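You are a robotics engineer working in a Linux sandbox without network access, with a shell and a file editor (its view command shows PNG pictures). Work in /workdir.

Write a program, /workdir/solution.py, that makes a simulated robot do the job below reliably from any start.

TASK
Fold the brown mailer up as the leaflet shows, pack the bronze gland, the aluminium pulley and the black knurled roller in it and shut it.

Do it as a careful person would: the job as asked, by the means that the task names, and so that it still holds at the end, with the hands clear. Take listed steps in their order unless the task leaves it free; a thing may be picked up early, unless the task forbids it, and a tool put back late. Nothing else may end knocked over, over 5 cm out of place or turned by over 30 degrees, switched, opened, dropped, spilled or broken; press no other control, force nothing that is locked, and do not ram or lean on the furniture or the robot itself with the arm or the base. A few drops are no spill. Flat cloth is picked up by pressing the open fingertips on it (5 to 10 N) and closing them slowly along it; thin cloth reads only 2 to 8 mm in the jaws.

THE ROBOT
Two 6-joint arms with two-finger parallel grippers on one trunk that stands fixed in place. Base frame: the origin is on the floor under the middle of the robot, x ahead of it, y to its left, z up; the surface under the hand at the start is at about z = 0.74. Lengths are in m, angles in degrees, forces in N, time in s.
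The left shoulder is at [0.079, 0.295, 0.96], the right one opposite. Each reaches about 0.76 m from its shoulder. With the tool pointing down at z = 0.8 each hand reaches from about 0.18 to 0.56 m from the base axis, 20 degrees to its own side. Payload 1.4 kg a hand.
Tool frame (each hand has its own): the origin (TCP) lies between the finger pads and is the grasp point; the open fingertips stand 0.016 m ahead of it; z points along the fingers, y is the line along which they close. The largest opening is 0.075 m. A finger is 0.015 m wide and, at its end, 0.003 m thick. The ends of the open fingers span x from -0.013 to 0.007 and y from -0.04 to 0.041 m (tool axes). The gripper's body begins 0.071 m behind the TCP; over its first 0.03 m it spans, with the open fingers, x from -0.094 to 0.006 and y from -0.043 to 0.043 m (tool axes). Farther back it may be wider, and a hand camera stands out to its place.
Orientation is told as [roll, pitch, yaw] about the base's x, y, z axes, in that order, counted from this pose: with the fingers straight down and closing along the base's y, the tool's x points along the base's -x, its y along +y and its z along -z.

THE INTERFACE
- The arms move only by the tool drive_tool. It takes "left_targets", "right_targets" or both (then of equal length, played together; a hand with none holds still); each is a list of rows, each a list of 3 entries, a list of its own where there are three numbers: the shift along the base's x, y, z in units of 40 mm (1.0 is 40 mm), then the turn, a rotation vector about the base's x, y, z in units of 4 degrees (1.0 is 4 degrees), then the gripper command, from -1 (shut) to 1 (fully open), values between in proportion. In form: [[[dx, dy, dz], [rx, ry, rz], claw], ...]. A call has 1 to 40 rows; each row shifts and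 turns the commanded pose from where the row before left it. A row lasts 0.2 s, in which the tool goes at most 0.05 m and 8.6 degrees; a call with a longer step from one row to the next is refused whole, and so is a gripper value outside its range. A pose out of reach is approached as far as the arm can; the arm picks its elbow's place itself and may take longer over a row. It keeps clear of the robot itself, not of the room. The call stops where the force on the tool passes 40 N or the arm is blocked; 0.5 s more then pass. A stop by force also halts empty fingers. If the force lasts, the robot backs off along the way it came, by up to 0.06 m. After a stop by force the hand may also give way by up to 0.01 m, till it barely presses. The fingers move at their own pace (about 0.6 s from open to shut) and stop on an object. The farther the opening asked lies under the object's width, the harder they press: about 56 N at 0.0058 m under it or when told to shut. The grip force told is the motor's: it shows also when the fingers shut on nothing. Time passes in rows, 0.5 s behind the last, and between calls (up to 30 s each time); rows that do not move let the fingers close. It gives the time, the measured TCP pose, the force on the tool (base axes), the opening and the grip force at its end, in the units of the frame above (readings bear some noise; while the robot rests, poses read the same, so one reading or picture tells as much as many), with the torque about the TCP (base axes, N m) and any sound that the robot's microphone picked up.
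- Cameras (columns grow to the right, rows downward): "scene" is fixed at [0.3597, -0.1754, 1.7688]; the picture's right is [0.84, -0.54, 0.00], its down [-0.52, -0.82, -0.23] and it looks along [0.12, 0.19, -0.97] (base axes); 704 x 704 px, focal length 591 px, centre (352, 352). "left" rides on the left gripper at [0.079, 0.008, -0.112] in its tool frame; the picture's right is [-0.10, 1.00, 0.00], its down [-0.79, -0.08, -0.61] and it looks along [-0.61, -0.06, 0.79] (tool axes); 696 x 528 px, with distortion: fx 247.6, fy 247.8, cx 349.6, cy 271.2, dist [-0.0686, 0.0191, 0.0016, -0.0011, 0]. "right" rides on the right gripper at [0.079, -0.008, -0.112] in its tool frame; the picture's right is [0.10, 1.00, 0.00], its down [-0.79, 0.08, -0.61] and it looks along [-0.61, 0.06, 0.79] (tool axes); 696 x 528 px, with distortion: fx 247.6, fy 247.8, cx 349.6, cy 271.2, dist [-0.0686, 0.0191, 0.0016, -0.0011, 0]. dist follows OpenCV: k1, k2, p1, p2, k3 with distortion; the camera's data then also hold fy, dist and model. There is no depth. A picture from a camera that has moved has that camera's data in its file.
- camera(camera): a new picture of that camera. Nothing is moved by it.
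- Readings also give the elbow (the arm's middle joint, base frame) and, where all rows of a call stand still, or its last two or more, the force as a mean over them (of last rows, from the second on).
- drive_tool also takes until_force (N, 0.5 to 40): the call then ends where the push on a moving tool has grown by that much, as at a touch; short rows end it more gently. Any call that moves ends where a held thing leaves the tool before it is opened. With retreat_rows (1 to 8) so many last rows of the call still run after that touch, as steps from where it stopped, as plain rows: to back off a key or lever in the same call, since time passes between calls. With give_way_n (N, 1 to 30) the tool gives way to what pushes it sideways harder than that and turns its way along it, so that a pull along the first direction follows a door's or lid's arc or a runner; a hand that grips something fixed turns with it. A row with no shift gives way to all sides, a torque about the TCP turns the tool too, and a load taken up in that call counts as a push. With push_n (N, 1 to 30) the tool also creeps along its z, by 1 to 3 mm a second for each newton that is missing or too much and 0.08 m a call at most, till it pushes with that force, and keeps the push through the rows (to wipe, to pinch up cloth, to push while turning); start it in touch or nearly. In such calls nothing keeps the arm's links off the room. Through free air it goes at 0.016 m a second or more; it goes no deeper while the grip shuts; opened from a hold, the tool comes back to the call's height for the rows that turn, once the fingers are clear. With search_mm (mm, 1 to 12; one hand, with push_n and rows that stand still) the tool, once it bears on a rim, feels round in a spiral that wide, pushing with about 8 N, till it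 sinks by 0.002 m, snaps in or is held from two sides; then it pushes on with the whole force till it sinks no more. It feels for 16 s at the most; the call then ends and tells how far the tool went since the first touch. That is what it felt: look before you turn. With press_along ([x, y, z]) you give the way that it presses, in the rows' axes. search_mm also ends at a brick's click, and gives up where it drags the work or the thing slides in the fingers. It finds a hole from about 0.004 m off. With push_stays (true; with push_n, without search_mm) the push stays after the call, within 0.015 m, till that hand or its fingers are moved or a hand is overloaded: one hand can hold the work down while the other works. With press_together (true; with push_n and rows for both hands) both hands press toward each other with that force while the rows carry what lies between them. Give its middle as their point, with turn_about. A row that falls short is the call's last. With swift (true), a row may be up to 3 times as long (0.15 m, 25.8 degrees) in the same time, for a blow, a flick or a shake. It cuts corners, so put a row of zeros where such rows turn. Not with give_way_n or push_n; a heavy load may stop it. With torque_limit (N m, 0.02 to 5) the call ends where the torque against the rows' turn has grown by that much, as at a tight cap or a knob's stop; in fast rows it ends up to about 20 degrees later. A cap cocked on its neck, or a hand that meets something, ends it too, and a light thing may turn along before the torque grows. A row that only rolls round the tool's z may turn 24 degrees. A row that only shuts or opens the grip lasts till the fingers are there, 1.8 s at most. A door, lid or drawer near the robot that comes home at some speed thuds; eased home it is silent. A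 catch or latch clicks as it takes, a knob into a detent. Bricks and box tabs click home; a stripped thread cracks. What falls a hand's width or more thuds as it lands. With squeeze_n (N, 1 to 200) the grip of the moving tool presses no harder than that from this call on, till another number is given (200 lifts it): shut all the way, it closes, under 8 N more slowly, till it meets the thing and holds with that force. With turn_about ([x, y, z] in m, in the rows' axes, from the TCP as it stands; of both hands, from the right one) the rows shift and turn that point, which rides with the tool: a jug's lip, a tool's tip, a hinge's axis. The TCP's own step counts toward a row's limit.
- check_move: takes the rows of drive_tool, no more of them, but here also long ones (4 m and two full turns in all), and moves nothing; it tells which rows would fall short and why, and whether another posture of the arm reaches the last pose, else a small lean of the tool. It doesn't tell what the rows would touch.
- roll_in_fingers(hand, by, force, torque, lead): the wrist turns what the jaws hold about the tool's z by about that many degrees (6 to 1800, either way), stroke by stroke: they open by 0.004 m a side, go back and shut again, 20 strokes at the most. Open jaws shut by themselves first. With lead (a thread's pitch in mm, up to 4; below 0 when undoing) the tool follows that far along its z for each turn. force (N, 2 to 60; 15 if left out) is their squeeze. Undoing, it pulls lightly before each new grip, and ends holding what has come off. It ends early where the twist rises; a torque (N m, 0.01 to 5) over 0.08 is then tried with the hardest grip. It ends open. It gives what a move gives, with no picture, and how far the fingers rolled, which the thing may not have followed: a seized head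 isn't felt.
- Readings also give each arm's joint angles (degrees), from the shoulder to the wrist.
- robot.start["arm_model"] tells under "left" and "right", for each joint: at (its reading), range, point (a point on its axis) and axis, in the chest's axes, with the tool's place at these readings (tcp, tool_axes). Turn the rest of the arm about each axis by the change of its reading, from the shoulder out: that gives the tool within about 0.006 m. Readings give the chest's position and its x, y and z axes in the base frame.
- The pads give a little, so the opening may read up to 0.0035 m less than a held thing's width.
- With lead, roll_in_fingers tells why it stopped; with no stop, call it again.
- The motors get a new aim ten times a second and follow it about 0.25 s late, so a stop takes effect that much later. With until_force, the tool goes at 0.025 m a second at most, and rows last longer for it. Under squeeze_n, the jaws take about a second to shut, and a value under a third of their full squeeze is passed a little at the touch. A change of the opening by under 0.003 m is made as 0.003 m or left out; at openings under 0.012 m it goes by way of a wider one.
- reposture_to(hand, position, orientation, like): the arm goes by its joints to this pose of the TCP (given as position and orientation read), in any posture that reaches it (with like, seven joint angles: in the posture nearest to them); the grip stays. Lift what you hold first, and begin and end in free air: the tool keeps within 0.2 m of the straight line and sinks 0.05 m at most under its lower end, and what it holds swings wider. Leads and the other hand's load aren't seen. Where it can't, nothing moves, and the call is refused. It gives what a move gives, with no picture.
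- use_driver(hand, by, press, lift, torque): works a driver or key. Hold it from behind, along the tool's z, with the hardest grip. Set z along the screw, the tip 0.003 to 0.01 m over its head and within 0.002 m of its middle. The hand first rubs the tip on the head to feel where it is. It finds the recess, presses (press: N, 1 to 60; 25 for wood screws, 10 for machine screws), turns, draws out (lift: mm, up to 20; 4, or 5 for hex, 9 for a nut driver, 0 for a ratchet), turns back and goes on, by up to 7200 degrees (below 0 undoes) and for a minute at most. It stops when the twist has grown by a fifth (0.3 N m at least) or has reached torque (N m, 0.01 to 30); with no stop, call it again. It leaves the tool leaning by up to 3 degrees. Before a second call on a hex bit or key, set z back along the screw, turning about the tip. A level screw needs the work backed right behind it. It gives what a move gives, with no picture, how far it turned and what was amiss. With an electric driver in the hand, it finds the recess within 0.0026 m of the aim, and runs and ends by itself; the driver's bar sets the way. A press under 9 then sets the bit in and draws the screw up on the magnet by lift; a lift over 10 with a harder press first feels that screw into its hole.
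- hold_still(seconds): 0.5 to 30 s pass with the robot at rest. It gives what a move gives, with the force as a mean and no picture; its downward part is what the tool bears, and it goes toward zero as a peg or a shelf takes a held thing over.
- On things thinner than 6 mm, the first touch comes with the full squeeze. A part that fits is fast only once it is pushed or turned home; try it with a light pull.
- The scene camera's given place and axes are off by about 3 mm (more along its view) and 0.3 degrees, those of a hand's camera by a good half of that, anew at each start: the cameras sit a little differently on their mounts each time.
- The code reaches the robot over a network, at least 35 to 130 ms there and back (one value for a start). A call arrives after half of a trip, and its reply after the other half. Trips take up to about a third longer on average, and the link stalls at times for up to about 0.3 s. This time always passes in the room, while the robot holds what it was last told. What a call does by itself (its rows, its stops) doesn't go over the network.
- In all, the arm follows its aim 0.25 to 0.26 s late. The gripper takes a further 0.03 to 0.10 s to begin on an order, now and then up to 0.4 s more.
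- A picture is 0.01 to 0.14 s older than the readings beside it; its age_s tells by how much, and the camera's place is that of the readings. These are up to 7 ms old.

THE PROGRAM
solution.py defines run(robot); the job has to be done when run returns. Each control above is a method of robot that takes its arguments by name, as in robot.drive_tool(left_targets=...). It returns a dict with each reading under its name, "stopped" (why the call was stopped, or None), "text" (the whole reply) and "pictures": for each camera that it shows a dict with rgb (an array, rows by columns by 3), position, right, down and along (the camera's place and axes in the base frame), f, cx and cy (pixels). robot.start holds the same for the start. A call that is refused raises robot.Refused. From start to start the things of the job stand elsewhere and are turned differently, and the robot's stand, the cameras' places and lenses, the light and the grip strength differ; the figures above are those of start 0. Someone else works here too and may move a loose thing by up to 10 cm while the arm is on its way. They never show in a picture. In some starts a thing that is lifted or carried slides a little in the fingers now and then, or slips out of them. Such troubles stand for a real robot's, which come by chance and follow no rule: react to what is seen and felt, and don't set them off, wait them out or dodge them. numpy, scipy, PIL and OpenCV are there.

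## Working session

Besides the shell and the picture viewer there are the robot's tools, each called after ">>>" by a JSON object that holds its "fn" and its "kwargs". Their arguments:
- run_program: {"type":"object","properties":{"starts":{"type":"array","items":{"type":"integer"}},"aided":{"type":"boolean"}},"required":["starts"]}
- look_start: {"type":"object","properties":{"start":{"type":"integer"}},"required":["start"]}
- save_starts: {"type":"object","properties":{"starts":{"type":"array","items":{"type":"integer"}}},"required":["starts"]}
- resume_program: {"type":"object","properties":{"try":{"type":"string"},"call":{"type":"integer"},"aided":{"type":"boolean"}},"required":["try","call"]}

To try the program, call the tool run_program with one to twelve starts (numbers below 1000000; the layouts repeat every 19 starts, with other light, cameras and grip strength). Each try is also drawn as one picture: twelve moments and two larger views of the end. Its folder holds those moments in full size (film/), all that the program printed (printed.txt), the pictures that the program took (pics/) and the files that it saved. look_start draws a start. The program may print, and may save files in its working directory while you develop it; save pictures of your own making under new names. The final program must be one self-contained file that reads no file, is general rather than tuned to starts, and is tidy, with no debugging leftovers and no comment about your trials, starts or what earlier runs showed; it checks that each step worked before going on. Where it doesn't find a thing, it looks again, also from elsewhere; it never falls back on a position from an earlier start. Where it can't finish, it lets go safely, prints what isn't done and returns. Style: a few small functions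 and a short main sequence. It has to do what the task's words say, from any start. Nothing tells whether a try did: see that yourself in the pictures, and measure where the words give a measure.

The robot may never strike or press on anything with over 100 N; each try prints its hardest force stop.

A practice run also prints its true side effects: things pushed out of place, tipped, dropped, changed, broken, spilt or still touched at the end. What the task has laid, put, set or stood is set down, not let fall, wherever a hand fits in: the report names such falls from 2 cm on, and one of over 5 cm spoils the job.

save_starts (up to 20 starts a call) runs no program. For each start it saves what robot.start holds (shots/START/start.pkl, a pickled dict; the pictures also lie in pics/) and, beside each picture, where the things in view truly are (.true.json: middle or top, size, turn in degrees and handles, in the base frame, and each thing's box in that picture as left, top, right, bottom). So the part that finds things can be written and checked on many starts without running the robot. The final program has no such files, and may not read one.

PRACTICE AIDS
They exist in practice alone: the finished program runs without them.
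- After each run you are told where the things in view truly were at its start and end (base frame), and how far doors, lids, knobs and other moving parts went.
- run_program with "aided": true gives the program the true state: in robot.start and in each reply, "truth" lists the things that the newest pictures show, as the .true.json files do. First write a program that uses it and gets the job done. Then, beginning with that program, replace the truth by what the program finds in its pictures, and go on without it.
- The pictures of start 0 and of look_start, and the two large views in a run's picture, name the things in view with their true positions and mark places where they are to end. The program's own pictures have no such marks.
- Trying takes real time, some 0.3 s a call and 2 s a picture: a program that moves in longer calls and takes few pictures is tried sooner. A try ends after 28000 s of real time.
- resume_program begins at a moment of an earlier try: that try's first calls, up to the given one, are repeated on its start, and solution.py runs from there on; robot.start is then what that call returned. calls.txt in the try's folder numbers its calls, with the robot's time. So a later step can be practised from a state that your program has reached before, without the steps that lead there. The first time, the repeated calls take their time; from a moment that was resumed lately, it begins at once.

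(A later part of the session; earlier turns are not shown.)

```bash
cd /workdir; cat geo.py; cat dev1.py; cat e.py; cat mk.sh
```

```text
import cv2
import numpy as np
from scipy import ndimage
from scipy.spatial.transform import Rotation

# Lengths are in mm and angles in degrees. Mailer frame: origin on the table under the middle of
# its floor, X along its length, Y toward the lid, Z up.
TABLE_Z = 740.0
CARD = 3.0
TOOL_DOWN = np.diag([-1.0, 1.0, -1.0])
TIP = 16.0


def turn(axis, degrees):
    axis = np.eye(3)["xyz".index(axis)] if isinstance(axis, str) else np.asarray(axis, float)
    return Rotation.from_rotvec(axis * degrees, degrees=True).as_matrix()


def pose(position=(0, 0, 0), axes=np.eye(3)):
    matrix = np.eye(4)
    matrix[:3, :3], matrix[:3, 3] = axes, position
    return matrix


def place(matrix, points):
    return np.asarray(points, float) @ matrix[:3, :3].T + matrix[:3, 3]


def about(point, axes):
    return pose(np.asarray(point, float) - axes @ np.asarray(point, float), axes)


def mirrored(half):
    return half + [(-x, y) for x, y in half[::-1]]


def die_cut():
    """Panels by name: (parent, point on the crease, axis of the crease, outline when flat)."""
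    panels = {
        "floor": (None, None, None, mirrored([(98.3, -54), (98.3, 54)])),
        "front": ("floor", (0, -54), (-1, 0), mirrored([(95, -120), (95, -54)])),
        "back": ("floor", (0, 54), (1, 0), mirrored([(95, 54), (95, 120)])),
        "lid": ("back", (0, 120), (1, 0), mirrored([(87, 120), (87, 224.5)])),
        "flap": ("lid", (0, 224.5), (1, 0), mirrored([(82.5, 224.5), (82.5, 264), (80, 274), (73, 281), (63, 284)])),
    }
    ear = [(95, 57), (141, 57), (145, 61), (145, 102), (121, 116), (95, 118)]
    sides = {
        "outer": ("floor", [(98.3, -55), (164.3, -55), (164.3, 55), (98.3, 55)]),
        "top": ("outer", [(164.3, -51), (171, -51), (171, 51), (164.3, 51)]),
        "inner": ("top", [(171, -51), (235.5, -48.3), (235.5, 48.3), (171, 51)]),
        "back ear": ("back", ear),
        "front ear": ("front", [(x, -y) for x, y in ear[::-1]]),
        "wing": ("lid", [(87, 122), (99, 124), (110, 129), (122, 138), (133, 151), (144, 167), (144, 198), (87, 218)]),
    }
    for side, sign in (("left", -1), ("right", 1)):
        for name, (parent, outline) in sides.items():
            parent = f"{side} {parent}" if parent in sides else parent
            corners = [(sign * x, y) for x, y in outline][::sign]
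            panels[f"{side} {name}"] = (parent, (sign * outline[0][0], 0), (0, -sign), corners)
    return panels


PANELS = die_cut()


def panel_poses(folds):
    """Where each panel's flat coordinates lie in the mailer frame, for the given crease angles."""
    poses = {}
    for name, (parent, point, axis, _) in PANELS.items():
        if parent is None:
            poses[name] = pose((0, 0, CARD / 2))
        else:
            poses[name] = poses[parent] @ about((*point, 0), turn((*axis, 0), folds.get(name, 0.0)))
    return poses


class View:
    """A picture with its lens and the camera's pose in the base frame."""

    def __init__(self, picture):
        self.rgb = picture["rgb"]
        self.focal = np.array([picture["f"], picture.get("fy", picture["f"])])
        self.centre = np.array([picture["cx"], picture["cy"]]) - 0.5
        self.dist = np.array(picture.get("dist", np.zeros(5)), float)
        axes = Rotation.from_matrix(np.array([picture[k] for k in ("right", "down", "along")]).T).as_matrix()
        self.pose = pose(1000 * np.array(picture["position"]), axes)

    def pixels(self, points):
        """Pixels of points given in the camera's own frame."""
        depth = np.maximum(points[..., 2], 1.0)
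        x, y = (np.clip(points[..., i] / depth, -2, 2) for i in (0, 1))
        k1, k2, p1, p2, _ = self.dist
        r = x * x + y * y
        gain = 1 + k1 * r + k2 * r * r
        bent = x * gain + 2 * p1 * x * y + p2 * (r + 2 * x * x), y * gain + p1 * (r + 2 * y * y) + 2 * p2 * x * y
        return np.stack(bent, -1) * self.focal + self.centre

    def project(self, points):
        return self.pixels(place(np.linalg.inv(self.pose), points))


def joint_axes(model, angles):
    """Points on the axes of an arm's joints, their directions, and the tool's pose (base frame)."""
    chain, points, axes = pose((0, 0, 960)), [], []
    for point, axis, at, angle in zip(model["point"], model["axis"], model["at"], angles):
        point = 1000 * np.array(point)
        points.append(place(chain, point))
        axes.append(chain[:3, :3] @ axis)
        chain = chain @ about(point, turn(axis, angle - at))
    return np.array(points), np.array(axes), chain @ pose(1000 * np.array(model["tcp"]), np.array(model["tool_axes"]).T)
np.set_printoptions(precision=1,suppress=True,linewidth=200); STATE=None
JOINTS=[0,1,3,4,5,6]; KP=np.array([80,80,80,10,10,10.])
def down(yaw=0,lean=0,toward=0):
    "tool down; yaw: direction (box deg) in which the body side (-x) points; fingers then lean by `lean` to point toward direction `toward`"
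    return turn('z',toward)@turn('y',-lean)@turn('z',-toward)@turn('z',yaw)@TOOL_DOWN
def rotvec(R): return Rotation.from_matrix(R).as_rotvec(degrees=True)
class Arm:
    def __init__(s,h,r,cal):
        s.h=h; s.model=r['arm_model'][h] if 'arm_model' in r else ARM[h]; s.cal=np.array(cal); s.bias=np.zeros(3); s.update(r); s.cmd=s.read.copy(); s.grip=np.clip(r[h+'_opening']/0.0375-1,-1,1); s.grip=-1 if s.grip<-0.8 else s.grip
    def update(s,r):
        s.read=reading(r,s.h)@pose((0,0,TIP)); s.q=np.array(r[s.h+'_joint angles']); s.force=np.array(r[s.h+'_ft_force']); s.opening=1000*r[s.h+'_opening']
    def jac(s,q):
        P,A,T=joint_axes(s.model,q); T=T@pose((0,0,TIP))
        return np.r_[np.cross(np.radians(A),T[:3,3]-P).T,A.T][:,JOINTS],T
    def ik(s,T,q):
        q=q.copy()
        for i in range(12):
            J,F=s.jac(q); e=np.r_[T[:3,3]-F[:3,3],rotvec(T[:3,:3]@F[:3,:3].T)]
            if np.abs(e).max()<0.2: break
            dq=np.linalg.solve(J.T@J+1e-3*np.eye(6),J.T@e); q[JOINTS]+=dq*min(1,25/np.abs(dq).max())
        return q
    def err(s,q): return s.jac(q)[0]@s.cal[:6]+np.r_[s.cal[6:9],0,0,0]
    def true(s):
        e=s.err(s.q); return pose(s.read[:3,3]+e[:3],turn(e[3:],1)@s.read[:3,:3])
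    def command(s,T,q,F=None,at=(0,0,0),Mo=(0,0,0)):
        q=s.ik(T,q); e=s.err(q); C=pose(T[:3,3]-e[:3]+s.bias,turn(e[3:],-1)@T[:3,:3])
        if F is not None and np.any(F):
            J,A=s.jac(q); dq=np.zeros(7); dq[JOINTS]=np.degrees((np.degrees(J[:3].T@F)/1000+J[3:].T@(np.cross(T[:3,:3]@np.array(at,float),F)/1000+Mo))/KP); B=s.jac(q+dq)[1]
            if np.linalg.norm((B-A)[:3,3])>135: print('OFFSET',s.h,(B-A)[:3,3],F,file=__import__('sys').stderr)
            C=pose(C[:3,3]+B[:3,3]-A[:3,3],B[:3,:3]@A[:3,:3].T@C[:3,:3])
        return C,q
SHORT={'front wall':'F','back wall':'B','lid':'Lid','tuck flap':'Fl'}
class Dev:
    def __init__(s,robot,start,M=None):
        s.robot=robot; s.fake=type(robot).__name__=='Fake'; s.r=robot.start; s.T={}; s.take(s.r)
        s.arm={h:Arm(h,s.r,CAL[start,h]) for h in('left','right')}
        s.log=[]
        if STATE and not s.fake:
            for h,(c,g,b) in STATE['arm'].items(): s.arm[h].cmd=np.array(c); s.arm[h].grip=g; s.arm[h].bias=np.array(b)
            s.T={**STATE['T'],**s.T}
        s.note()
        if 'brown mailer' not in s.T: s.look(quiet=True)
        s.frame()
    def note(s,**k):
        if s.fake: return
        s.log.append(dict(time=s.r['time'],T=dict(s.T),arm={h:(a.cmd.tolist(),float(a.grip),a.bias.tolist()) for h,a in s.arm.items()},q={h:a.q for h,a in s.arm.items()},read={h:a.read for h,a in s.arm.items()},**k))
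        __import__('pickle').dump(s.log,open('log.pkl','wb'))
    def take(s,r):
        t=r.get('truth') or []
        if isinstance(t,dict): t=t['things']
        for x in t: s.T[x['name']]=x
        return t
    def frame(s):
        m=s.T['brown mailer']; s.M=pose([*(1000*np.array(m['centre'][:2])),740],turn('z',m['yaw']))
    def look(s,*cams,quiet=False):
        seen={}
        for c in cams or ['scene']:
            s.pic=s.robot.camera(camera=c)
            for x in s.take(s.pic): seen[x['name']]=x
        m=s.T['brown mailer']; A={}
        for n,x in sorted(seen.items()):
            if 'now' in x and abs(x['now'])>0.9: w=n[13:]; A[SHORT.get(w,''.join(k[0] for k in w.split()))]=round(x['now'])
        if not quiet: print('  LOOK',place(np.linalg.inv(s.M),1000*np.array(m['centre']))[:2].round(),m['yaw'],'tilt',m['tilt'],' '.join(f'{k}={v}' for k,v in A.items()))
        s.A=__import__('collections').defaultdict(lambda:60*s.fake,{SHORT.get(n[13:],''.join(k[0] for k in n[13:].split())):x['now'] for n,x in s.T.items() if 'now' in x and not s.fake})
    def seen(s,h):
        "tip by the hand camera, flat blank only"
        p=s.robot.camera(camera=h); s.take(p); a=s.arm[h]; tool=reading(s.r,h)
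        x,n,m,e=fit_camera(View(p['pictures'][h]),s.M,tool,a.opening); R=tool[:3,:3]
        x=x-np.r_[R@a.cal[9:12]+np.cross(np.radians(R@a.cal[12:]),R@[-79,0,128]),R@a.cal[12:]]; x-=a.err(a.q)
        print('  SEEN extra',x[:3]@s.M[:3,:3],x[3:]@s.M[:3,:3],n,m)
    def tip(s,h,off=(0,0,0)): return place(np.linalg.inv(s.M)@s.arm[h].true(),off)
    def restore(s,old):
        D={h:(place(C,(0,0,-TIP))-place(R,(0,0,-TIP)),rotvec(C[:3,:3]@R[:3,:3].T)) for h,(C,R) in old.items()}; n=int(max(max(np.linalg.norm(p)/20,np.linalg.norm(r)/6) for p,r in D.values()))+1
        r=s.robot.drive_tool(**{h+'_targets':[[list(p/n/40),list(w/n/4),float(s.arm[h].grip)]]*n for h,(p,w) in D.items()}); print('  RESTORED',s.r['stopped'][:70],r['stopped'])
        for h,b in s.arm.items(): b.update(r); b.cmd=old[h][0]
    def jaws(s,h,mm,n=1,**kw):
        a=s.arm[h]; a.grip=mm/37.5-1; s.r=s.robot.drive_tool(**{h+'_targets':[[[0,0,0],[0,0,0],float(a.grip)]]*n},**kw)
        old={k:(b.cmd,b.read) for k,b in s.arm.items()}
        for b in s.arm.values(): b.update(s.r)
        if s.r['stopped']: s.restore(old)
        s.note(); print(f"  jaws {h[0]} {a.opening:.1f} {s.r[h+'_grip_force']}",s.r['stopped'] or '',*[l for l in s.r['text'].split('\n') if 'click' in l or 'sound' in l])
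    def go(s,left=None,right=None,step=40,off=(0,0,0),tag='',soft=False,**kw):
        P={h:v for h,v in(('left',left),('right',right)) if v}
        rows={h:[] for h in P}; Q={h:s.arm[h].q for h in P}
        for i in range(max(map(len,P.values()))):
            D={};n=1
            for h,v in P.items():
                a=s.arm[h]; w=v[min(i,len(v)-1)]; F=None; at=off if h==list(P)[0] else (0,0,0); Mo=np.zeros(3)
                for x in w[2:]:
                    if isinstance(x,dict): at=x.get('at',at); Mo=s.M[:3,:3]@np.array(x.get('M',Mo),float)
                    elif np.ndim(x): F=s.M[:3,:3]@np.array(x,float)
                    else: a.grip=x
                C,Q[h]=a.command(s.M@pose(w[0],w[1])@pose(-np.array(at,float)),Q[h],F,at,Mo)
                dp=place(C,(0,0,-TIP))-place(a.cmd,(0,0,-TIP)); dr=rotvec(C[:3,:3]@a.cmd[:3,:3].T)
                n=max(n,int(np.ceil(np.linalg.norm(dp)/step-1e-6)),int(np.ceil(np.linalg.norm(dr)/8))); D[h]=dp,dr; a.cmd=C
            for h,(dp,dr) in D.items(): rows[h]+=[[list(dp/n/40),list(dr/n/4),float(s.arm[h].grip)]]*n
        N=len(rows[h]); was={k:a.read for k,a in s.arm.items()}
        for i in range(0,N,40):
            s.r=s.robot.drive_tool(**{h+'_targets':v[i:i+40] for h,v in rows.items()},**kw)
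            for a in s.arm.values(): a.update(s.r)
            if s.r['stopped']:
                print('  STOP',s.r['stopped'][:185],'of',N)
                if 'until_force' not in kw and not soft: s.look('left','right','scene'); raise SystemExit
                if 'held thing' in s.r['stopped']: s.restore({k:(a.cmd,a.read if k in P else was[k]) for k,a in s.arm.items()})
                else:
                    for a in s.arm.values(): a.cmd=a.read.copy()
                break
        for h in P:
            a=s.arm[h]; w=P[h][-1]; gap=np.linalg.norm((a.cmd-a.read)[:3,3])
            if not any(np.ndim(x) for x in w[2:]) and tag=='-' and 'short by' not in s.r['text']:
                if np.linalg.norm((a.cmd-a.read)[:3,3]-a.bias)>9: print('  GAP',h,(a.cmd-a.read)[:3,3],a.bias)
                a.bias+=0.4*np.clip((a.cmd-a.read)[:3,3]-a.bias,-8,8)
            if 'short by' in s.r['text'] and gap>10 and not any(np.ndim(x) for x in w[2:]): a.cmd=a.read.copy(); a.cmd[:3,3]+=a.bias; print('  RESYNC',h)
        s.note(rows=rows,free={h:not any(np.ndim(x) for x in P[h][-1][2:]) and tag=='-' for h in P})
        ex=[l for l in s.r['text'].split('\n') if not l.startswith(('left_','right_','chest','time','left joints','right joints','truth','stops so far'))]
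        ex=[e for e in ex if not e.startswith('stopped in')]
        if tag!='-' or ex: print(tag,*[f"{h[0]} {s.tip(h,off)} F{s.arm[h].force@s.M[:3,:3]} o{s.arm[h].opening:.0f}" for h in P],*[e.split('as far as the arm can')[-1][:130] for e in ex])
        return s.r
def hand(side,out=0,fwd=0,yaw=0,swing=0):
    return turn('z',-side*swing)@turn('x',fwd)@turn('y',side*out)@turn('z',90+side*yaw)@TOOL_DOWN
def polar(h,u,a,r,t=0):
    u=np.array(u,float); z=np.array([0,0,1.]); c,s=np.cos(np.radians(a)),np.sin(np.radians(a))
    return np.array(h,float)+r*(u*c+z*s)+t*(z*c-u*s)
H={-1:'left',1:'right'}
def hold(d,side,xy,R,n=22,above=110):
    h=H[side]; p=np.array([*xy,5.])
    d.go(**{h:[(p-above*R[:,2],R,-1),(p,R)]},step=25,tag='-')
    d.go(**{h:[(p-[0,0,2],R,(0,0,-n))]},step=12,tag='hold')
def away(d,side,dist=100):
    a=d.arm[H[side]]; T=np.linalg.inv(d.M)@a.true(); d.go(**{H[side]:[(T[:3,3],T[:3,:3]),(T[:3,3]-dist*T[:3,2],T[:3,:3])]},step=15,tag='-')
V=lambda *a:np.array(a,float)
def radial(side,xy):
    v=V(*xy[:2])-[60,-300*side]; return turn('z',np.degrees(np.arctan2(v[1],v[0])))@turn('y',-np.interp(np.hypot(*v),[380,500,600,700],[0,22,37,52]))@TOOL_DOWN
def park(d):
    M=d.M; d.M=pose((0,0,740)); P=lambda n:1000*np.array(d.T[n]['centre'][:2])
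    d.go(**{H[s]:[(V(330,-s*300,170),radial(s,(330,-s*300)),1)] for s in(-1,1)},tag='-'); d.look(quiet=True)
    for n,s,to in(('bronze gland',-1,(350,440)),('aluminium pulley',-1,(450,440)),('black knurled roller',1,(380,-440))):
        h=H[s]; q=V(*to,3); Q=radial(s,q); old=V(0,0)
        while np.abs(P(n)-old).max()>4:
            old=P(n); p=V(*old,3); R=radial(s,p); p=p+6*R[:,2]*[1,1,0]; d.go(**{h:[(p+[0,0,60],R,1),(p+[0,0,35],R)]},step=30,tag='-'); d.look(h,'scene',quiet=True)
        d.go(**{h:[(p,R)]},step=20,tag='-'); d.go(**{h:[(p,R,-1)]},squeeze_n=30,tag='-')
        d.go(**{h:[(p+[0,0,30],R),(q+[0,0,30],Q),(q+[0,0,10],Q),(q,Q)]},step=30,tag='-'); d.go(**{h:[(q,Q,1)]},squeeze_n=200,tag='-'); d.go(**{h:[(q+[0,0,90],Q)]},tag='-')
    d.M=M

def settle(d,h,p,R,at=(0,0,0),*extra):
    "go to p in free air, correcting by the readings"
    p=V(*p); e=0*p
    for k in range(3):
        d.go(**{h:[(p+e,R,*extra)]},off=at,step=15,tag='-'); m=p-d.tip(h,at); e=e+0.8*m
        if np.abs(m[:2]).max()<1: break
    return e*[1,1,0]
def back_pinch(d,side,then):
    h=H[side]; p=V(109*side,48.9,3); R=lambda a:hand(side,0,a,90); at=(0,36.5*side,0); F=(0,-5,-25); go=lambda *w,**k:d.go(**{h:list(w)},**k)
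< truncated lines 264-345 >
...assert d.A['F']>12
    d.go(left=[(V(-55,-135,10),R(0)),C(17),C(23)],step=15,tag='under'); d.look('left')
    go((p,Q(22),1,(0,0,-15)),off=at,squeeze_n=200,tag='-')
    go((p,Q(22)),(p+[0,25,35],Q(25)),off=at,step=20,tag='-')
    hold(d,1,(-15,15),hand(1,0,-25,90),above=35,n=20); L(d); assert d.A['F']>8; d.frame()
    sweep(d,'left',C,(35,50,65,80,95,110,125,140,147),6,9); L(d); assert d.fake or d.A['F']>120
    d.robot.hold_still(seconds=20); L(d)
    d.go(left=[C(a) for a in(135,120,100,80,62)]+[C(62,0,90),(V(-100,-230,130),hand(-1,30,0,0,80))],step=30,tag='-'); away(d,1,110); L(d,'front'); d.frame()
def carry(d,goal,s=1,X=25):
    "grip the front wall and move the box"
    h=H[s]; a=d.A['F'] if not d.fake else 80; R=hand(s,8,3,90); p=polar((s*X,-54,1.5),(0,-1,0),max(a,85),42); go=lambda *w,**k:d.go(**{h:list(w)},**k)
    go((p-70*R[:,2],R,0),(p,R),step=25,tag='-'); go((p,R,-1),squeeze_n=15,tag='grip')
    now=where(d); e=V(*goal)-now; e[2]=wrap(e[2]); W=[np.linalg.inv(d.M)@planar(*(now+e*t)) for t in np.linspace(0,1,2+int(abs(e[2])/12))[1:]]
    go(*[(place(T,p),T[:3,:3]@R) for T in W],step=25,tag='carried'); p,R=place(W[-1],p),W[-1][:3,:3]@R
    go((p,R,0),squeeze_n=200,tag='-'); go((p-70*R[:,2],R),step=25,tag='-')
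    if d.fake: d.T['brown mailer'].update(centre=[goal[0]/1000,goal[1]/1000,.741],yaw=goal[2])
    L(d,'carried'); d.frame(); print('at',where(d))
def back1(d):
    R=lambda a:hand(-1,60,0,0,I(a,[0,60,100],[22,5,-5])); C=lambda a,X=-62:(polar((X,54,1.5),(0,1,0),a,186,-8),R(a))
    d.go(left=[(V(-200,100,110),R(0),-1),(V(-130,235,60),R(0))],tag='-')
    def under(): d.go(left=[C(6,-120),C(6),C(13)],step=20,tag='under'); d.look('left')
    back_pinch(d,1,under)
    hold(d,1,(55,-10),hand(1,30,8,90),above=60,n=15); d.look('left','right'); d.frame(); assert d.A['B']>6
    d.go(left=[C(a) for a in(20,30,45,60,75,90)],step=20); L(d)
    d.go(left=[C(a) for a in(75,60,45,33)]+[C(33,-130)],step=25,tag='-'); away(d,1,110); L(d,'back1'); d.frame(); assert d.A['B']>25

def sweep(d,h,C,angles,f,most):
    "follow the arc C(a)=(tip,R) in steps, learning the load from the lag"
    side=np.zeros(3)
    for a in angles:
        p,R=C(a)[:2]; n=C(a+1)[0]-C(a-1)[0]; n/=np.linalg.norm(n); side-=n*(side@n)
        d.go(**{h:[(p+side,R,f*n)]},step=12,tag='-'); e=(p-d.tip(h))*(not d.fake)
        f=np.clip(f+0.2*(e@n),0.01,most); side+=np.clip(0.6*(e-n*(e@n)),-4,4); print(f'  sw{a} {e@n:.0f} {e-n*(e@n)} f{f:.1f}',end='')
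    print()
def wall_pose(s,a,X=40,out=35,r=42): return polar((s*X,-54,1.5),(0,-1,0),a,r),hand(s,out,90-a,90)
def grip_front(d,s,a=82):
    h=H[s]; p,R=wall_pose(s,d.A['F'] if not d.fake else 83); go=lambda *w,**k:d.go(**{h:list(w)},**k)
    go((p+[0,0,80],R,-0.1),(p+[0,0,40],R),step=30,tag='-'); e=settle(d,h,p,R); d.jaws(h,0,squeeze_n=30); go((*wall_pose(s,a),(0,0,-4)),step=10,tag='-')
def free_front(d,s,to=None,o=26):
    h=H[s]; T=np.linalg.inv(d.M)@d.arm[h].true(); p,R=T[:3,3],T[:3,:3]
    d.go(**{h:[(p,R)]},tag='-'); d.jaws(h,o,squeeze_n=200); d.go(**{h:[(p+[0,0,50],R),(p+[0,0,50]+(to or [s*90,0,40]),R)]},step=25,tag='-')
def nudge(d,s,to=98,frm=60):
    h=H[s]; R=lambda a:hand(s,62,0,0,I(a,[45,100],[15,-5])); C=lambda a,X=60:(polar((s*X,54,1.5),(0,1,0),a,150,-6),R(a))
    d.go(**{h:[(V(s*200,100,140),R(50),-1),C(frm,180),C(frm)]+[C(a) for a in(72,80)]},step=25,tag='-'); d.go(**{h:[(*C(to),V(0,-1,0))]},step=8,tag='nudged'); L(d)
    d.go(**{h:[C(a) for a in(80,75)]+[C(75,180)]},step=15,tag='-'); L(d)
def chain_up(d,s):
    h,g=H[s],H[-s]; p,Q=wall_pose(-s,86); T=pose((0,0,10))@about((0,54,0),turn('x',-12)@turn('y',-3*s))
    R=lambda a:hand(s,I(a,[20,50,90],[58,52,25]),I(a,[20,60],[0,20]),0)
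    C=lambda a:(polar((s*98.3,-10,1.5),(s,0,0),a,118,I(a,[20,50],[-9,-3])),R(a))
    d.go(**{g:[(place(T,p),T[:3,:3]@Q)],h:[(V(s*250,-10,120),R(0),-1)]},step=25,tag='lifted')
    d.go(**{h:[(V(s*262,-10,50),R(0)),(V(s*255,-10,12),R(0)),(V(s*220,-10,12),R(0))]},step=15,tag='under'); L(d)
    d.go(**{g:[(p,Q),(p,Q,(0,0,-4))],h:[C(17),C(22)]},step=8,tag='set'); L(d); d.frame()
    d.go(**{h:[C(a) for a in(35,50,65,80,90)]},step=15,tag='up'); L(d,'up')
def lid_pose(s,a,back=0):
    R=hand(s,72,a-90,90); return polar((s*75,54,1.5),(0,1,0),a,118)-back*R[:,2],R
def grip_lid(d,s,to=90):
    h=H[s]; b=d.A['B'] if not d.fake else 72; go=lambda *w,**k:d.go(**{h:list(w)},**k)
    go((*lid_pose(s,b,110),0.5),step=30,tag='-'); go(lid_pose(s,b,40),step=25,tag='-'); p,R=lid_pose(s,b); e=settle(d,h,p,R); go((p+e,R,-1),squeeze_n=25,tag='grip lid')
    go(*[(*lid_pose(s,a),(0,0,-5)) for a in np.linspace(b,to,4)],step=10,tag='upright'); L(d)
def free_lid(d,s,b=88):
    h=H[s]; go=lambda *w,**k:d.go(**{h:list(w)},**k)
    go(lid_pose(s,b),tag='-'); go((*lid_pose(s,b),0.7),squeeze_n=200,tag='-'); go(lid_pose(s,b-4,110),step=25,tag='-')
def roll(d,s):
    h,g=H[s],H[-s]; go=lambda *w,**k:d.go(**{h:list(w)},**k)
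    def W(X,z,lean,F=(0,0),o=48): return V(s*X,I(z,[30,100],[28,10]),z),hand(s,lean,I(z,[30,100],[46,35]),0),o/37.5-1,V(s*F[0],0,F[1]-1e-3),dict(at=(0,s*o/2,0))
    go(*[W(101,116,25,o=o) for o in(10,20,30,40,48)],step=10,tag='-')
    go(W(85,112,25,(-2.5,0)),W(70,99,25,(-2,-2)),W(66,78,25,(-1,-4)),W(65,68,25,(0,-4.5)),step=8,tag='90'); L(d)
    go(W(56,65,25,(-2,-4)),W(54,47,15,(-2,-3)),step=8,tag='120'); L(d)
    go(W(53,32,8,(-2,-2)),step=8,tag='135'); L(d)
    P=lambda o,f,z:palm(s,f,z,100-o/2-1)
    for o,z in((34,28),(21,28)): d.jaws(h,o); go(P(o,0,z),step=8,tag=f'{o}',soft=True)
    seat(d,s)
def seat(d,s):
    h=H[s]; go=lambda *w,**k:d.go(**{h:list(w)},**k)
    d.jaws(h,0,n=3,squeeze_n=30); go(palm(s,0,27),step=8,tag='shut',soft=True); d.jaws(h,14); d.jaws(h,0,n=3,squeeze_n=10); L(d)
    for f in(12,20,25):
        go(palm(s,f),step=8,tag=f'{f}',soft=True); print(d.r[h+'_grip_force'])
        if 'click' in d.r['text']: break
    L(d)
def palm(s,f,z=22,X=94): R=hand(s,0,46,0); return V(s*X,32,z)+R@V(6,0,-75),R,V(0,0,-f-1e-3),dict(at=(6,0,-75))
def clamp_pose(s,z=7,y=13): return V(s*95.5,y,z),hand(s,0,40,0)
def clamp(d,s):
    "hand s pinches both ears on its side and wipes them down to the floor"
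    h=H[s]; go=lambda *w,**k:d.go(**{h:list(w)},**k); p,R=clamp_pose(s,24,20)
    go((p+[0,-25,95],R,0.3),(p+[0,-10,35],R),step=30,tag='-'); e=settle(d,h,p,R); L(d)
    d.jaws(h,0,squeeze_n=9); L(d); p=clamp_pose(s)[0]+e
    for f in(8,16): go((p,R,(0,-1,-f)),step=8,tag='wipe',soft=True); L(d)
def unclamp(d,s):
    h=H[s]; p,R=clamp_pose(s,10); d.go(**{h:[(p,R)]},tag='-'); d.jaws(h,49,squeeze_n=200); d.go(**{h:[(p+[0,-25,100],R)]},step=20,tag='-')
def chain_arc(s,a,r=118): return polar((s*98.3,-5,1.5),(s,0,0),a,r,-3),hand(s,I(a,[30,50,90],[52,45,25]),I(a,[20,60],[10,28]),0)

def lift_lid(d,s=1):
    "hand s grips the front wall and tips the box so that the other finger gets under the flap"
    h,g=H[s],H[-s]; p,Q=wall_pose(s,86); T=pose((0,0,4))@about((0,-54,0),turn('x',13))
    R=lambda a:hand(-s,60,0,0,I(a,[0,60,100],[22,5,-5])); C=lambda a,X=62:(polar((-s*X,54,1.5),(0,1,0),a,186,-8),R(a))
    d.go(**{h:[(p,Q),(place(T,p),T[:3,:3]@Q)],g:[(V(-s*200,100,110),R(0),-1),(V(-s*130,235,60),R(0))]},step=30,tag='lifted'); L(d)
    d.go(**{g:[C(5,120),C(5),C(10)]},step=20,tag='under'); L(d)
    d.go(**{h:[(p,Q)]},step=10,tag='-'); L(d); free_front(d,s,(0,30,25))
    hold(d,s,(s*55,-10),hand(s,30,8,90),above=75,n=15); L(d); d.frame(); assert d.A['B']>6
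    d.go(**{g:[C(a) for a in(20,30,45,60,75,90)]},step=20); L(d)
    d.go(**{g:[C(a) for a in(75,60,45,33)]+[C(33,130)]},step=25,tag='-'); away(d,s,110); L(d,'back1'); d.frame(); assert d.A['B']>25
def chain_C(s,a,r=118): return polar((s*98.3,-5,1.5),(s,0,0),a,r,I(a,[20,50],[-9,-3])),hand(s,I(a,[20,50,90],[58,50,25]),I(a,[20,60,90],[0,20,30]),0)
def chain_lift(d,s,held,T,n=14):
    h,g=H[s],H[-s]; p,Q=held; C=lambda a:chain_C(s,a); R=C(0)[1]
    d.go(**{g:[(p,Q),(place(T,p),T[:3,:3]@Q)],h:[(V(s*220,-20,150),R,-1),(V(s*262,-5,70),R)]},step=20,tag='lifted',soft=True)
    d.go(**{h:[(V(s*255,-5,12),R),(V(s*220,-5,12),R)]},step=15,tag='under'); L(d)
    d.go(**{g:[(p,Q),(p,Q,(0,0,-n))],h:[C(17),C(22)]},step=10,tag='set',soft=True); L(d); d.frame(); assert d.A[h[0]+'ow']>8
    d.go(**{h:[C(a) for a in(35,50,65,80,90)]},step=15,tag='up'); L(d,'up')
def chain_down(d,s): d.go(**{H[s]:[chain_C(s,a) for a in(70,50,30,18)]+[chain_C(s,18,165),(V(s*250,0,130),chain_C(s,18)[1])]},step=20,tag='-')
def rods_pose(s,z): 
    R=hand(s,67,0,90); return V(s*93,0,z)+R@V(-6,0,28),R
def rods(d,s):
    h=H[s]; go=lambda *w,**k:d.go(**{h:list(w)},**k); p,R=rods_pose(s,74); F=lambda f:(V(0,0,-f),dict(at=(6,0,-28))); P=lambda z,f:(V(s*93,0,z),R,*F(f))
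    go((p+[s*30,-10,60],R,0.7),(p+[0,0,15],R),step=25,tag='-'); e=settle(d,h,p,R); L(d)
    go(P(66,.01),P(63,13),step=10,tag='rods'); L(d)
    for o,z in((48,61),(32,56)): d.jaws(h,o); go(P(z,14),step=10,tag=f'rods {o}',soft=True); L(d)
def unrods(d,s):
    p,R=rods_pose(s,60); d.go(**{H[s]:[(p,R),(p+[0,0,25],R),(p+[s*60,-10,70],R)]},step=20,tag='-')
def wall_grip(s): return V(s*95,32,23),hand(s,0,46,0)
def leave(d,s):
    h=H[s]; p,R=wall_grip(s); d.go(**{h:[(p+[0,0,4],R)]},tag='-'); d.jaws(h,50,squeeze_n=200); L(d)
    d.go(**{h:[(p+[0,-20,75],R),(p+[s*80,-20,100],hand(s,25,30,0))]},step=20,tag='-'); L(d,'left')
def haul(d,s,goal):
    h=H[s]; p,R=wall_pose(s,84); now=where(d); e=V(*goal)-now; e[2]=wrap(e[2]); T=np.linalg.inv(d.M)@planar(*(now+e)); p,R=place(T,p),T[:3,:3]@R
    d.go(**{h:[(p,R),(p,R),(p,R,(0,0,-14))]},step=12,tag='hauled')
    if d.fake: d.T['brown mailer'].update(centre=[goal[0]/1000,goal[1]/1000,.741],yaw=goal[2])
    L(d); d.frame(); print('at',where(d))

def pack(d,name,s,spot,fwd,dia,to=None):
    h=H[s]; go=lambda *w,**k:d.go(**{h:list(w)},**k); inv=np.linalg.inv(d.M); xy=1000*V(*d.T[name]['centre'][:2]); v=xy-[60,-300*s]; az=np.degrees(np.arctan2(v[1],v[0]))
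    R=inv[:3,:3]@turn('z',az)@turn('y',-fwd)@TOOL_DOWN; p=place(inv,(*(xy+4*v/np.linalg.norm(v)),746)); up=lambda z:V(0,0,z)
    go((p+up(130),R,1),(p+up(40),R),tag='-'); go((p,R),step=15,tag='-'); d.jaws(h,0,n=3,squeeze_n=55)
    Q=hand(s,0,fwd,0); q=V(spot[0],spot[1]+4,9)
    go((p+up(20),R),step=15,tag='lift',soft=True); go((p+up(110),R),step=30,tag='lift',soft=True)
    if d.arm[h].opening<30 and not d.fake: d.jaws(h,75); L(d); return pack(d,name,s,spot,fwd,dia,to)
    go((V(s*200,-30,125),Q),(q+up(105)+[0,-15,0],Q),step=30,tag='-'); e=settle(d,h,q+up(45),Q); print(d.tip(h)); go((q+e,Q),step=10,tag='set'); d.jaws(h,dia+7,squeeze_n=200)
    go((q+e+up(28),Q),step=12,tag='-')
    if to:
        u=np.sign(to); a=V(spot[0]-u*(dia/2+10),q[1]-2,10); d.jaws(h,0); go((a+e+up(25),Q),(a+e,Q),(V(to-u*(dia/2+3),a[1],10)+e,Q,(u,0,0)),step=10,tag='pushed'); go((V(to-u*(dia/2+9),a[1],30),Q),step=12,tag='-')
    go((V(0,-15,125),Q),(V(s*200,-30,140),Q),step=25,tag='-'); L(d); d.frame(); print(name,place(np.linalg.inv(d.M),1000*V(*d.T[name]['centre'])),d.T[name]['tilt'])
def lid_grip(s,back=0): R=hand(s,68,0,90); return V(s*72,53,128)-back*R[:,2],R
def hold_lid(d,s):
    h=H[s]; go=lambda *w,**k:d.go(**{h:list(w)},**k)
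    go((V(s*210,10,150),hand(s,40,10,45),-0.1),lid_grip(s,95),lid_grip(s,40),step=30,tag='-'); e=settle(d,h,*lid_grip(s)); d.jaws(h,0,n=2,squeeze_n=45); go((*lid_grip(s),(0,0,-8)),step=10,tag='lid held'); L(d); d.frame()
def free_lid(d,s,o=30):
    h=H[s]; d.go(**{h:[lid_grip(s)]},tag='-'); d.jaws(h,o,squeeze_n=200); d.go(**{h:[lid_grip(s,100)]},step=20,tag='-')
def flap(d,s=1,to=128,dwell=8):
    h=H[s]; go=lambda *w,**k:d.go(**{h:list(w)},**k); R=lambda a:hand(s,I(a,[0,90],[62,52]),I(a,[60,125],[0,45]),0)
    C=lambda a,X=45:(polar((s*X,54,172),(0,1,0),90+a,47,I(a,[0,90],[-7,-3])),R(a))
    go((V(s*200,20,200),R(0),-1),C(-25,170),C(-25),step=30,tag='-')
    sweep(d,h,C,(0,20,40,60,80,100,115,to),1.5,6); L(d)
    d.robot.hold_still(seconds=dwell); go(*[C(a) for a in(105,85,65,45)],C(45,170),step=25,tag='-'); L(d,'flap'); d.frame()
def wing(d,s,o=58):
    h=H[s]; go=lambda *w,**k:d.go(**{h:list(w)},**k); at=(0,s*(o/2+1),0)
    R=lambda a:hand(s,70,0,90,I(a,[0,90],[10,0]))
    C=lambda a:(polar2(s,a),R(a))
    go((V(s*200,50,150),R(0),o/37.5-1),(V(s*185,72,125),R(0)),(V(s*128,72,110),R(0)),off=at,step=30,tag='-')
    for A in((0,20,40,60),(80,100,120,140)): go(*[(*C(a),2.5*V(-s*np.sin(np.radians(a)),-np.cos(np.radians(a)),0)) for a in A],off=at,step=12,tag='wing'); L(d)
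    go(wing_pinch(s),step=8,tag='-'); d.jaws(h,0,n=2,squeeze_n=28); go((*wing_pinch(s),(0,0,-8)),step=10,tag='pinched',soft=True); L(d,'wing'); d.frame()
def wing_pinch(s,back=0): R=hand(s,70,0,90); return V(s*56,51,116)-back*R[:,2],R
def free_wing(d,s):
    h=H[s]; d.go(**{h:[wing_pinch(s)]},tag='-'); d.jaws(h,50,squeeze_n=200); d.go(**{h:[wing_pinch(s,100)]},step=15,tag='-')
def polar2(s,a,r=40,t=-4):
    c,n=np.cos(np.radians(a)),np.sin(np.radians(a)); return V(s*(87+r*c-t*n),54-r*n-t*c,I(a,[0,90],[110,116]))
def shut(d):
    u=lambda a:V(0,-np.sin(np.radians(a)),np.cos(np.radians(a))); n=lambda a:u(a-90); R=hand(1,0,51,0,-45)
    C=lambda t,f,F=3,gap=4:(V(0,54,67.5)+104.5*u(t)+37*u(t+f)+gap*n(t+f),R,-F*n(t+f)+[0,0,-.5])
    Q=hand(-1,62,0,0,-4); B=lambda Y,F=0:(V(8,Y,52),Q,V(0,-F-1e-3,0))
    d.go(left=[(V(-170,82,110),hand(-1,58,10,0,15),-1),(V(-90,84,70),hand(-1,60,5,0,3)),B(80)[:2],B(63)[:2]],right=[(V(170,0,200),R,-1),(V(60,5,222),R),C(0,78,0,25)[:2]],step=30,tag='-')
    for A in(((2,80,1),(15,86,2),(30,93,2.5)),((40,102,3),(46,111,4)),((55,110,4),(63,107,4))):
        d.go(right=[C(*a) for a in A],left=[B(62,a[2]*-np.cos(np.radians(a[0]+a[1]))*.8) for a in A],step=10,tag='tuck'); L(d)
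    p=C(63,107)[0]; d.go(right=[(p+[0,-15,12],R),(p+[0,-12,60],R),(V(0,-28,135),R)],left=[B(80)[:2],(V(-90,84,70),hand(-1,60,5,0,3)),(V(-170,82,110),hand(-1,58,10,0,15))],step=20,tag='-'); L(d,'tucked'); d.frame()
    R=hand(1,0,35,0,-40); d.go(right=[(V(0,-28,120),R),(V(0,-36,90),R,(0,0,-1)),(V(0,-40,72),R,(0,0,-8))],step=10,tag='shut'); L(d); d.robot.hold_still(seconds=5)
    d.go(right=[(V(0,-40,80),R),(V(120,-20,170),R)],step=20,tag='-'); L(d); d.robot.hold_still(seconds=10); L(d,'end')
def run(robot):
    d=Dev(robot,10)
    if d.fake:
        d.T['brown mailer'].update(centre=[.385,.0,.741],yaw=-91); d.frame(); d.go(left=[wall_grip(-1)],right=[wall_grip(1)])
        for n,p in(('bronze gland',(.35,.44)),('aluminium pulley',(.45,.44)),('black knurled roller',(.38,-.44))): d.T[n].update(centre=[*p,.748])
    L(d); d.frame()
    seat(d,-1); L(d,'second'); leave(d,-1); leave(d,1); d.frame()
    d.go(right=[(V(250,-30,150),hand(1,0,20,0))],tag='-')
    pack(d,'bronze gland',-1,(-20,16),33,54,-46); pack(d,'aluminium pulley',-1,(22,16),33,50,45); pack(d,'black knurled roller',1,(0,-20),18,42); L(d,'packed')
    hold_lid(d,-1); flap(d); wing(d,1); free_lid(d,-1); wing(d,-1); d.robot.hold_still(seconds=3); free_wing(d,-1); free_wing(d,1); L(d,'wings'); d.frame(); shut(d)
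#!/bin/bash
cd /workdir; cat "$@" | grep -v '^from geo import' > /workdir/solution.py; python3 -m py_compile solution.py
```

```bash
cd /workdir; sed -n 140,232p dev1.py
```

```text
            old=P(n); p=V(*old,3); R=radial(s,p); p=p+6*R[:,2]*[1,1,0]; d.go(**{h:[(p+[0,0,60],R,1),(p+[0,0,35],R)]},step=30,tag='-'); d.look(h,'scene',quiet=True)
        d.go(**{h:[(p,R)]},step=20,tag='-'); d.go(**{h:[(p,R,-1)]},squeeze_n=30,tag='-')
        d.go(**{h:[(p+[0,0,30],R),(q+[0,0,30],Q),(q+[0,0,10],Q),(q,Q)]},step=30,tag='-'); d.go(**{h:[(q,Q,1)]},squeeze_n=200,tag='-'); d.go(**{h:[(q+[0,0,90],Q)]},tag='-')
    d.M=M

def settle(d,h,p,R,at=(0,0,0),*extra):
    "go to p in free air, correcting by the readings"
    p=V(*p); e=0*p
    for k in range(3):
        d.go(**{h:[(p+e,R,*extra)]},off=at,step=15,tag='-'); m=p-d.tip(h,at); e=e+0.8*m
        if np.abs(m[:2]).max()<1: break
    return e*[1,1,0]
def back_pinch(d,side,then):
    h=H[side]; p=V(109*side,48.9,3); R=lambda a:hand(side,0,a,90); at=(0,36.5*side,0); F=(0,-5,-25); go=lambda *w,**k:d.go(**{h:list(w)},**k)
    go((p+[0,0,50],R(-2),0.867),(p+[0,0,15],R(-2)),off=at,tag='-'); p=p+settle(d,h,p+[0,0,6],R(-2),at); print(d.tip(h,at),d.arm[h].opening)
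    if not d.fake: d.seen(h)
    go((p,R(-2)),(p,R(-2),(0,0,F[2])),off=at,step=10,tag='-')
    go((p,R(-2),-1,F),off=at,squeeze_n=18,tag='-'); o=d.arm[h].opening
    go(*[(p,R(a),F,dict(M=(0.25,0,0))) for a in(8,15,20)],off=(0,side*(o/2+2),0),step=10,tag=f'rolled {o}'); d.look(h)
    assert d.A['B']>10
    then()
    go((p,R(20),1,(0,0,-10)),off=at,squeeze_n=200,tag='-')
    go((p,R(20)),(p+[5*side,-25,45],R(20)),off=at,step=20,tag='-'); d.look(h)
I=np.interp
def L(d,tag=''):
    d.look('left','right','scene')
    if tag: print('==',tag,d.r['time'])
def overfold(d,h,C,u,target,dwell):
    f=5; a=135
    for k in range(9):
        d.go(**{h:[(*C(a+3),V(0,-0.25*u*f,-f))]},step=10,tag='-'); t=d.tip(h); a=183-np.degrees(np.arctan2(t[2]-1.5,54-u*t[1])); print(f'  f{f:.0f} a{a:.0f}',end='')
        if a>target-1 or f>=27 or d.fake and k>3: break
        f+=np.clip(0.5*(target-a),1.5,5)
    print(); L(d); d.robot.hold_still(seconds=dwell); L(d); return min(a,160)
def back2(d,a0=40,target=157):
    hold(d,1,(185,0),hand(1,35,0,0),above=110,n=20)
    R=lambda a:hand(-1,I(a,[45,95,130,170],[68,62,30,20]),0,I(a,[95,135],[0,80]),I(a,[45,90,120,170],[8,-8,-25,-10]))
    C=lambda a,X=-55:(polar((X,54,1.5),(0,1,0),a,I(a,[95,130],[190,56]),I(a,[95,130],[-8,-3])),R(a))
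    S=lambda a:(C(a,-110)[0],hand(-1,62,0,0,20))
    d.go(left=[S(a0-10),C(a0-10)]+[C(a) for a in(45,60,80,90,100,110,120,130,138)],step=20); L(d)
    a=overfold(d,'left',C,1,target,10)
    d.go(left=[C(a)]+[C(a) for a in range(140,79,-10)]+[C(76),S(76)],step=25,tag='-'); away(d,1,70); L(d,'back2'); d.frame()
def ear_point(s,e,a,w,r=38,z=31,t=-4):
    n=f"{H[s]} {e} ear"; return place(panel_poses({e:w,n:a})[n],(s*(95+r),(54+z)*(1 if e=='back' else -1),t))
def back_ear(d,s):
    w=min(d.A['B'],90) if not d.fake else 85; h=H[s]; go=lambda *w,**k:d.go(**{h:list(w)},**k)
    R=lambda a:hand(s,I(a,[120,170],[60,52]),0,0,I(a,[0,90,140,175],[0,5,30,55]))
    C=lambda a:(ear_point(s,'back',a,I(a,[30,90,140],[w,min(w,89),78]),r=I(a,[120,170],[41,37]),z=I(a,[0,40,90],[11,13,24])),R(a)); p=C(-25)[0]
    go((V(s*220,20,100),R(0),-1),(V(s*190,116,50),R(0)),(V(s*113,116,16),R(0)),(V(s*116,88,13),R(0)),step=25,tag='-')
    sweep(d,h,C,(-25,0,20,40,60,80,100,120,135,150,165,176),2,5); L(d); d.robot.hold_still(seconds=6)
    p=C(80)[0]; go(*[C(a) for a in(160,140,120,100,80)],(p+[s*50,-10,60],R(80)),step=25,tag='-'); L(d,'back ear')
def front_ear(d,s,w=84,o=55):
    h=H[s]; go=lambda *w,**k:d.go(**{h:list(w)},**k); at=(0,-s*(o/2+1),0)
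    R=lambda a:hand(s,40,0,90,I(a,[0,90],[15,0])); C=lambda a:(ear_point(s,'front',a,w),R(a)); p=C(-25)[0]
    go((V(s*190,-40,130),R(0),o/37.5-1),(p+[0,0,70],R(0)),C(-25),off=at,tag='-')
    go(*[C(a) for a in(0,20,40,60,80,100,120,135)],off=at,step=12); L(d)
    go(pinch_pose(s,w),step=8,tag='-'); d.jaws(h,0,squeeze_n=28); go((*pinch_pose(s,w),(0,0,-14)),step=10,tag='pinched',soft=True); L(d,'front ear')
def pinch_pose(s,a): return polar((s*64,-54,1.5),(0,-1,0),a,33,1),hand(s,40,90-a,90)

BASE=pose((0,0,740)); CANON=turn('z',-90)
def planar(x,y,yaw): return pose((x,y,740),turn('z',yaw))
def where(d): return V(*d.M[:2,3],np.degrees(np.arctan2(d.M[1,0],d.M[0,0])))
def wrap(a): return (a+180)%360-180
def presser(s,p): return CANON@hand(s,20,I(np.hypot(p[0]-60,p[1]+300*s),[400,520],[0,18]),90)
SPOTS=[(s*x,y,0) for s in(-1,1) for x,y in((205,0),(131,0),(118,87),(118,-87),(112,175),(50,255),(60,170),(60,-90))]
def slide(d,goal,edge,press=9):
    now=where(d); e=V(*goal)-now; e[2]=wrap(e[2]); poses=[planar(*(now+e*t)) for t in np.linspace(0,1,2+int(abs(e[2])/12))]
    P=np.array([place(M,SPOTS) for M in poses])
    ok={s:((P[...,0]>max(265,edge+20))&(np.hypot(P[...,0]-60,P[...,1]+300*s)<500)&(np.hypot(P[...,0]-60,P[...,1]+300*s)>240)).all(0) for s in(-1,1)}
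    gap,i,j=max(((P[:,i,1]-P[:,j,1]).min(),i,j) for i in np.flatnonzero(ok[-1]) for j in np.flatnonzero(ok[1])); print('stroke',now,e,SPOTS[i],SPOTS[j],gap)
    T={-1:P[:,i]-[0,0,740],1:P[:,j]-[0,0,740]}; M=d.M; d.M=BASE; up=lambda z:V(0,0,z); R={s:presser(s,max(T[s],key=lambda p:np.hypot(p[0]-60,p[1]+300*s))) for s in T}
    both=lambda f,**k:d.go(**{H[s]:f(s,T[s],R[s]) for s in T},**k)
    both(lambda s,t,R:[(t[0]+up(60),R,-1),(t[0]+up(8),R)],step=40,tag='-')
    drag=lambda a,b:(b-a)/max(np.linalg.norm(b-a),1)*(0.35*press+1.5)
    both(lambda s,t,R:[(t[0]+up(2),R,up(-press)),(t[0]+up(2),R,up(-press))],step=10,tag='-')
    both(lambda s,t,R:[(b+up(2),R,up(-press)+drag(a,b)) for a,b in zip(t,t[1:])],step=15,tag='slide')
    both(lambda s,t,R:[(t[-1]+up(2),R,up(-press)),(t[-1]+up(4),R),(t[-1]+up(70),R)],step=25,tag='-')
    d.M=M
    if d.fake: d.T['brown mailer'].update(centre=[goal[0]/1000,goal[1]/1000,.741],yaw=goal[2])
    d.look('left','right','scene',quiet=True); d.frame()
def shift(d,goal,edge,tol=(12,4),**k):
    for n in range(8):
        now=where(d); e=V(*goal)-now; e[2]=wrap(e[2])
        if np.hypot(*e[:2])<tol[0] and abs(e[2])<tol[1]: print('at',now); return
        f=1 if d.fake else 1.15; slide(d,now+e*min(f,42/max(abs(e[2]),1)),edge,**k)
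def front(d):
    h='right'; p=V(22,-47,3); Q=lambda a:hand(1,0,-a,90); at=(0,-38.5,0); F=(0,3,-24); go=lambda *w,**k:d.go(**{h:list(w)},**k)
    R=lambda a:hand(-1,I(a,[20,60,140],[58,55,25]),0,0,I(a,[20,90,140],[95,100,115]))
    C=lambda a,f=0,r=0:(polar((-55,-54,1.5),(0,-1,0),a,r or I(a,[20,45,130],[51,52,54]),I(a,[20,50],[-9,-3])),R(a),polar((0,0,0),(0,-1,0),a,0,f))
    d.go(left=[(V(-55,-190,70),R(0),-1),(V(-55,-185,25),R(0))],right=[(p+[0,0,60]-Q(-2)@V(*at),Q(-2),1),(p+[0,0,15]-Q(-2)@V(*at),Q(-2))],tag='-')
    p=p+settle(d,h,p+[0,0,6],Q(-2),at); print(d.tip(h,at),d.arm[h].opening)
    go((p,Q(-2)),(p,Q(-2),(0,0,F[2])),off=at,step=10,tag='-')
    go((p,Q(-2),-1,F),off=at,squeeze_n=14,tag='-'); o=d.arm[h].opening
```

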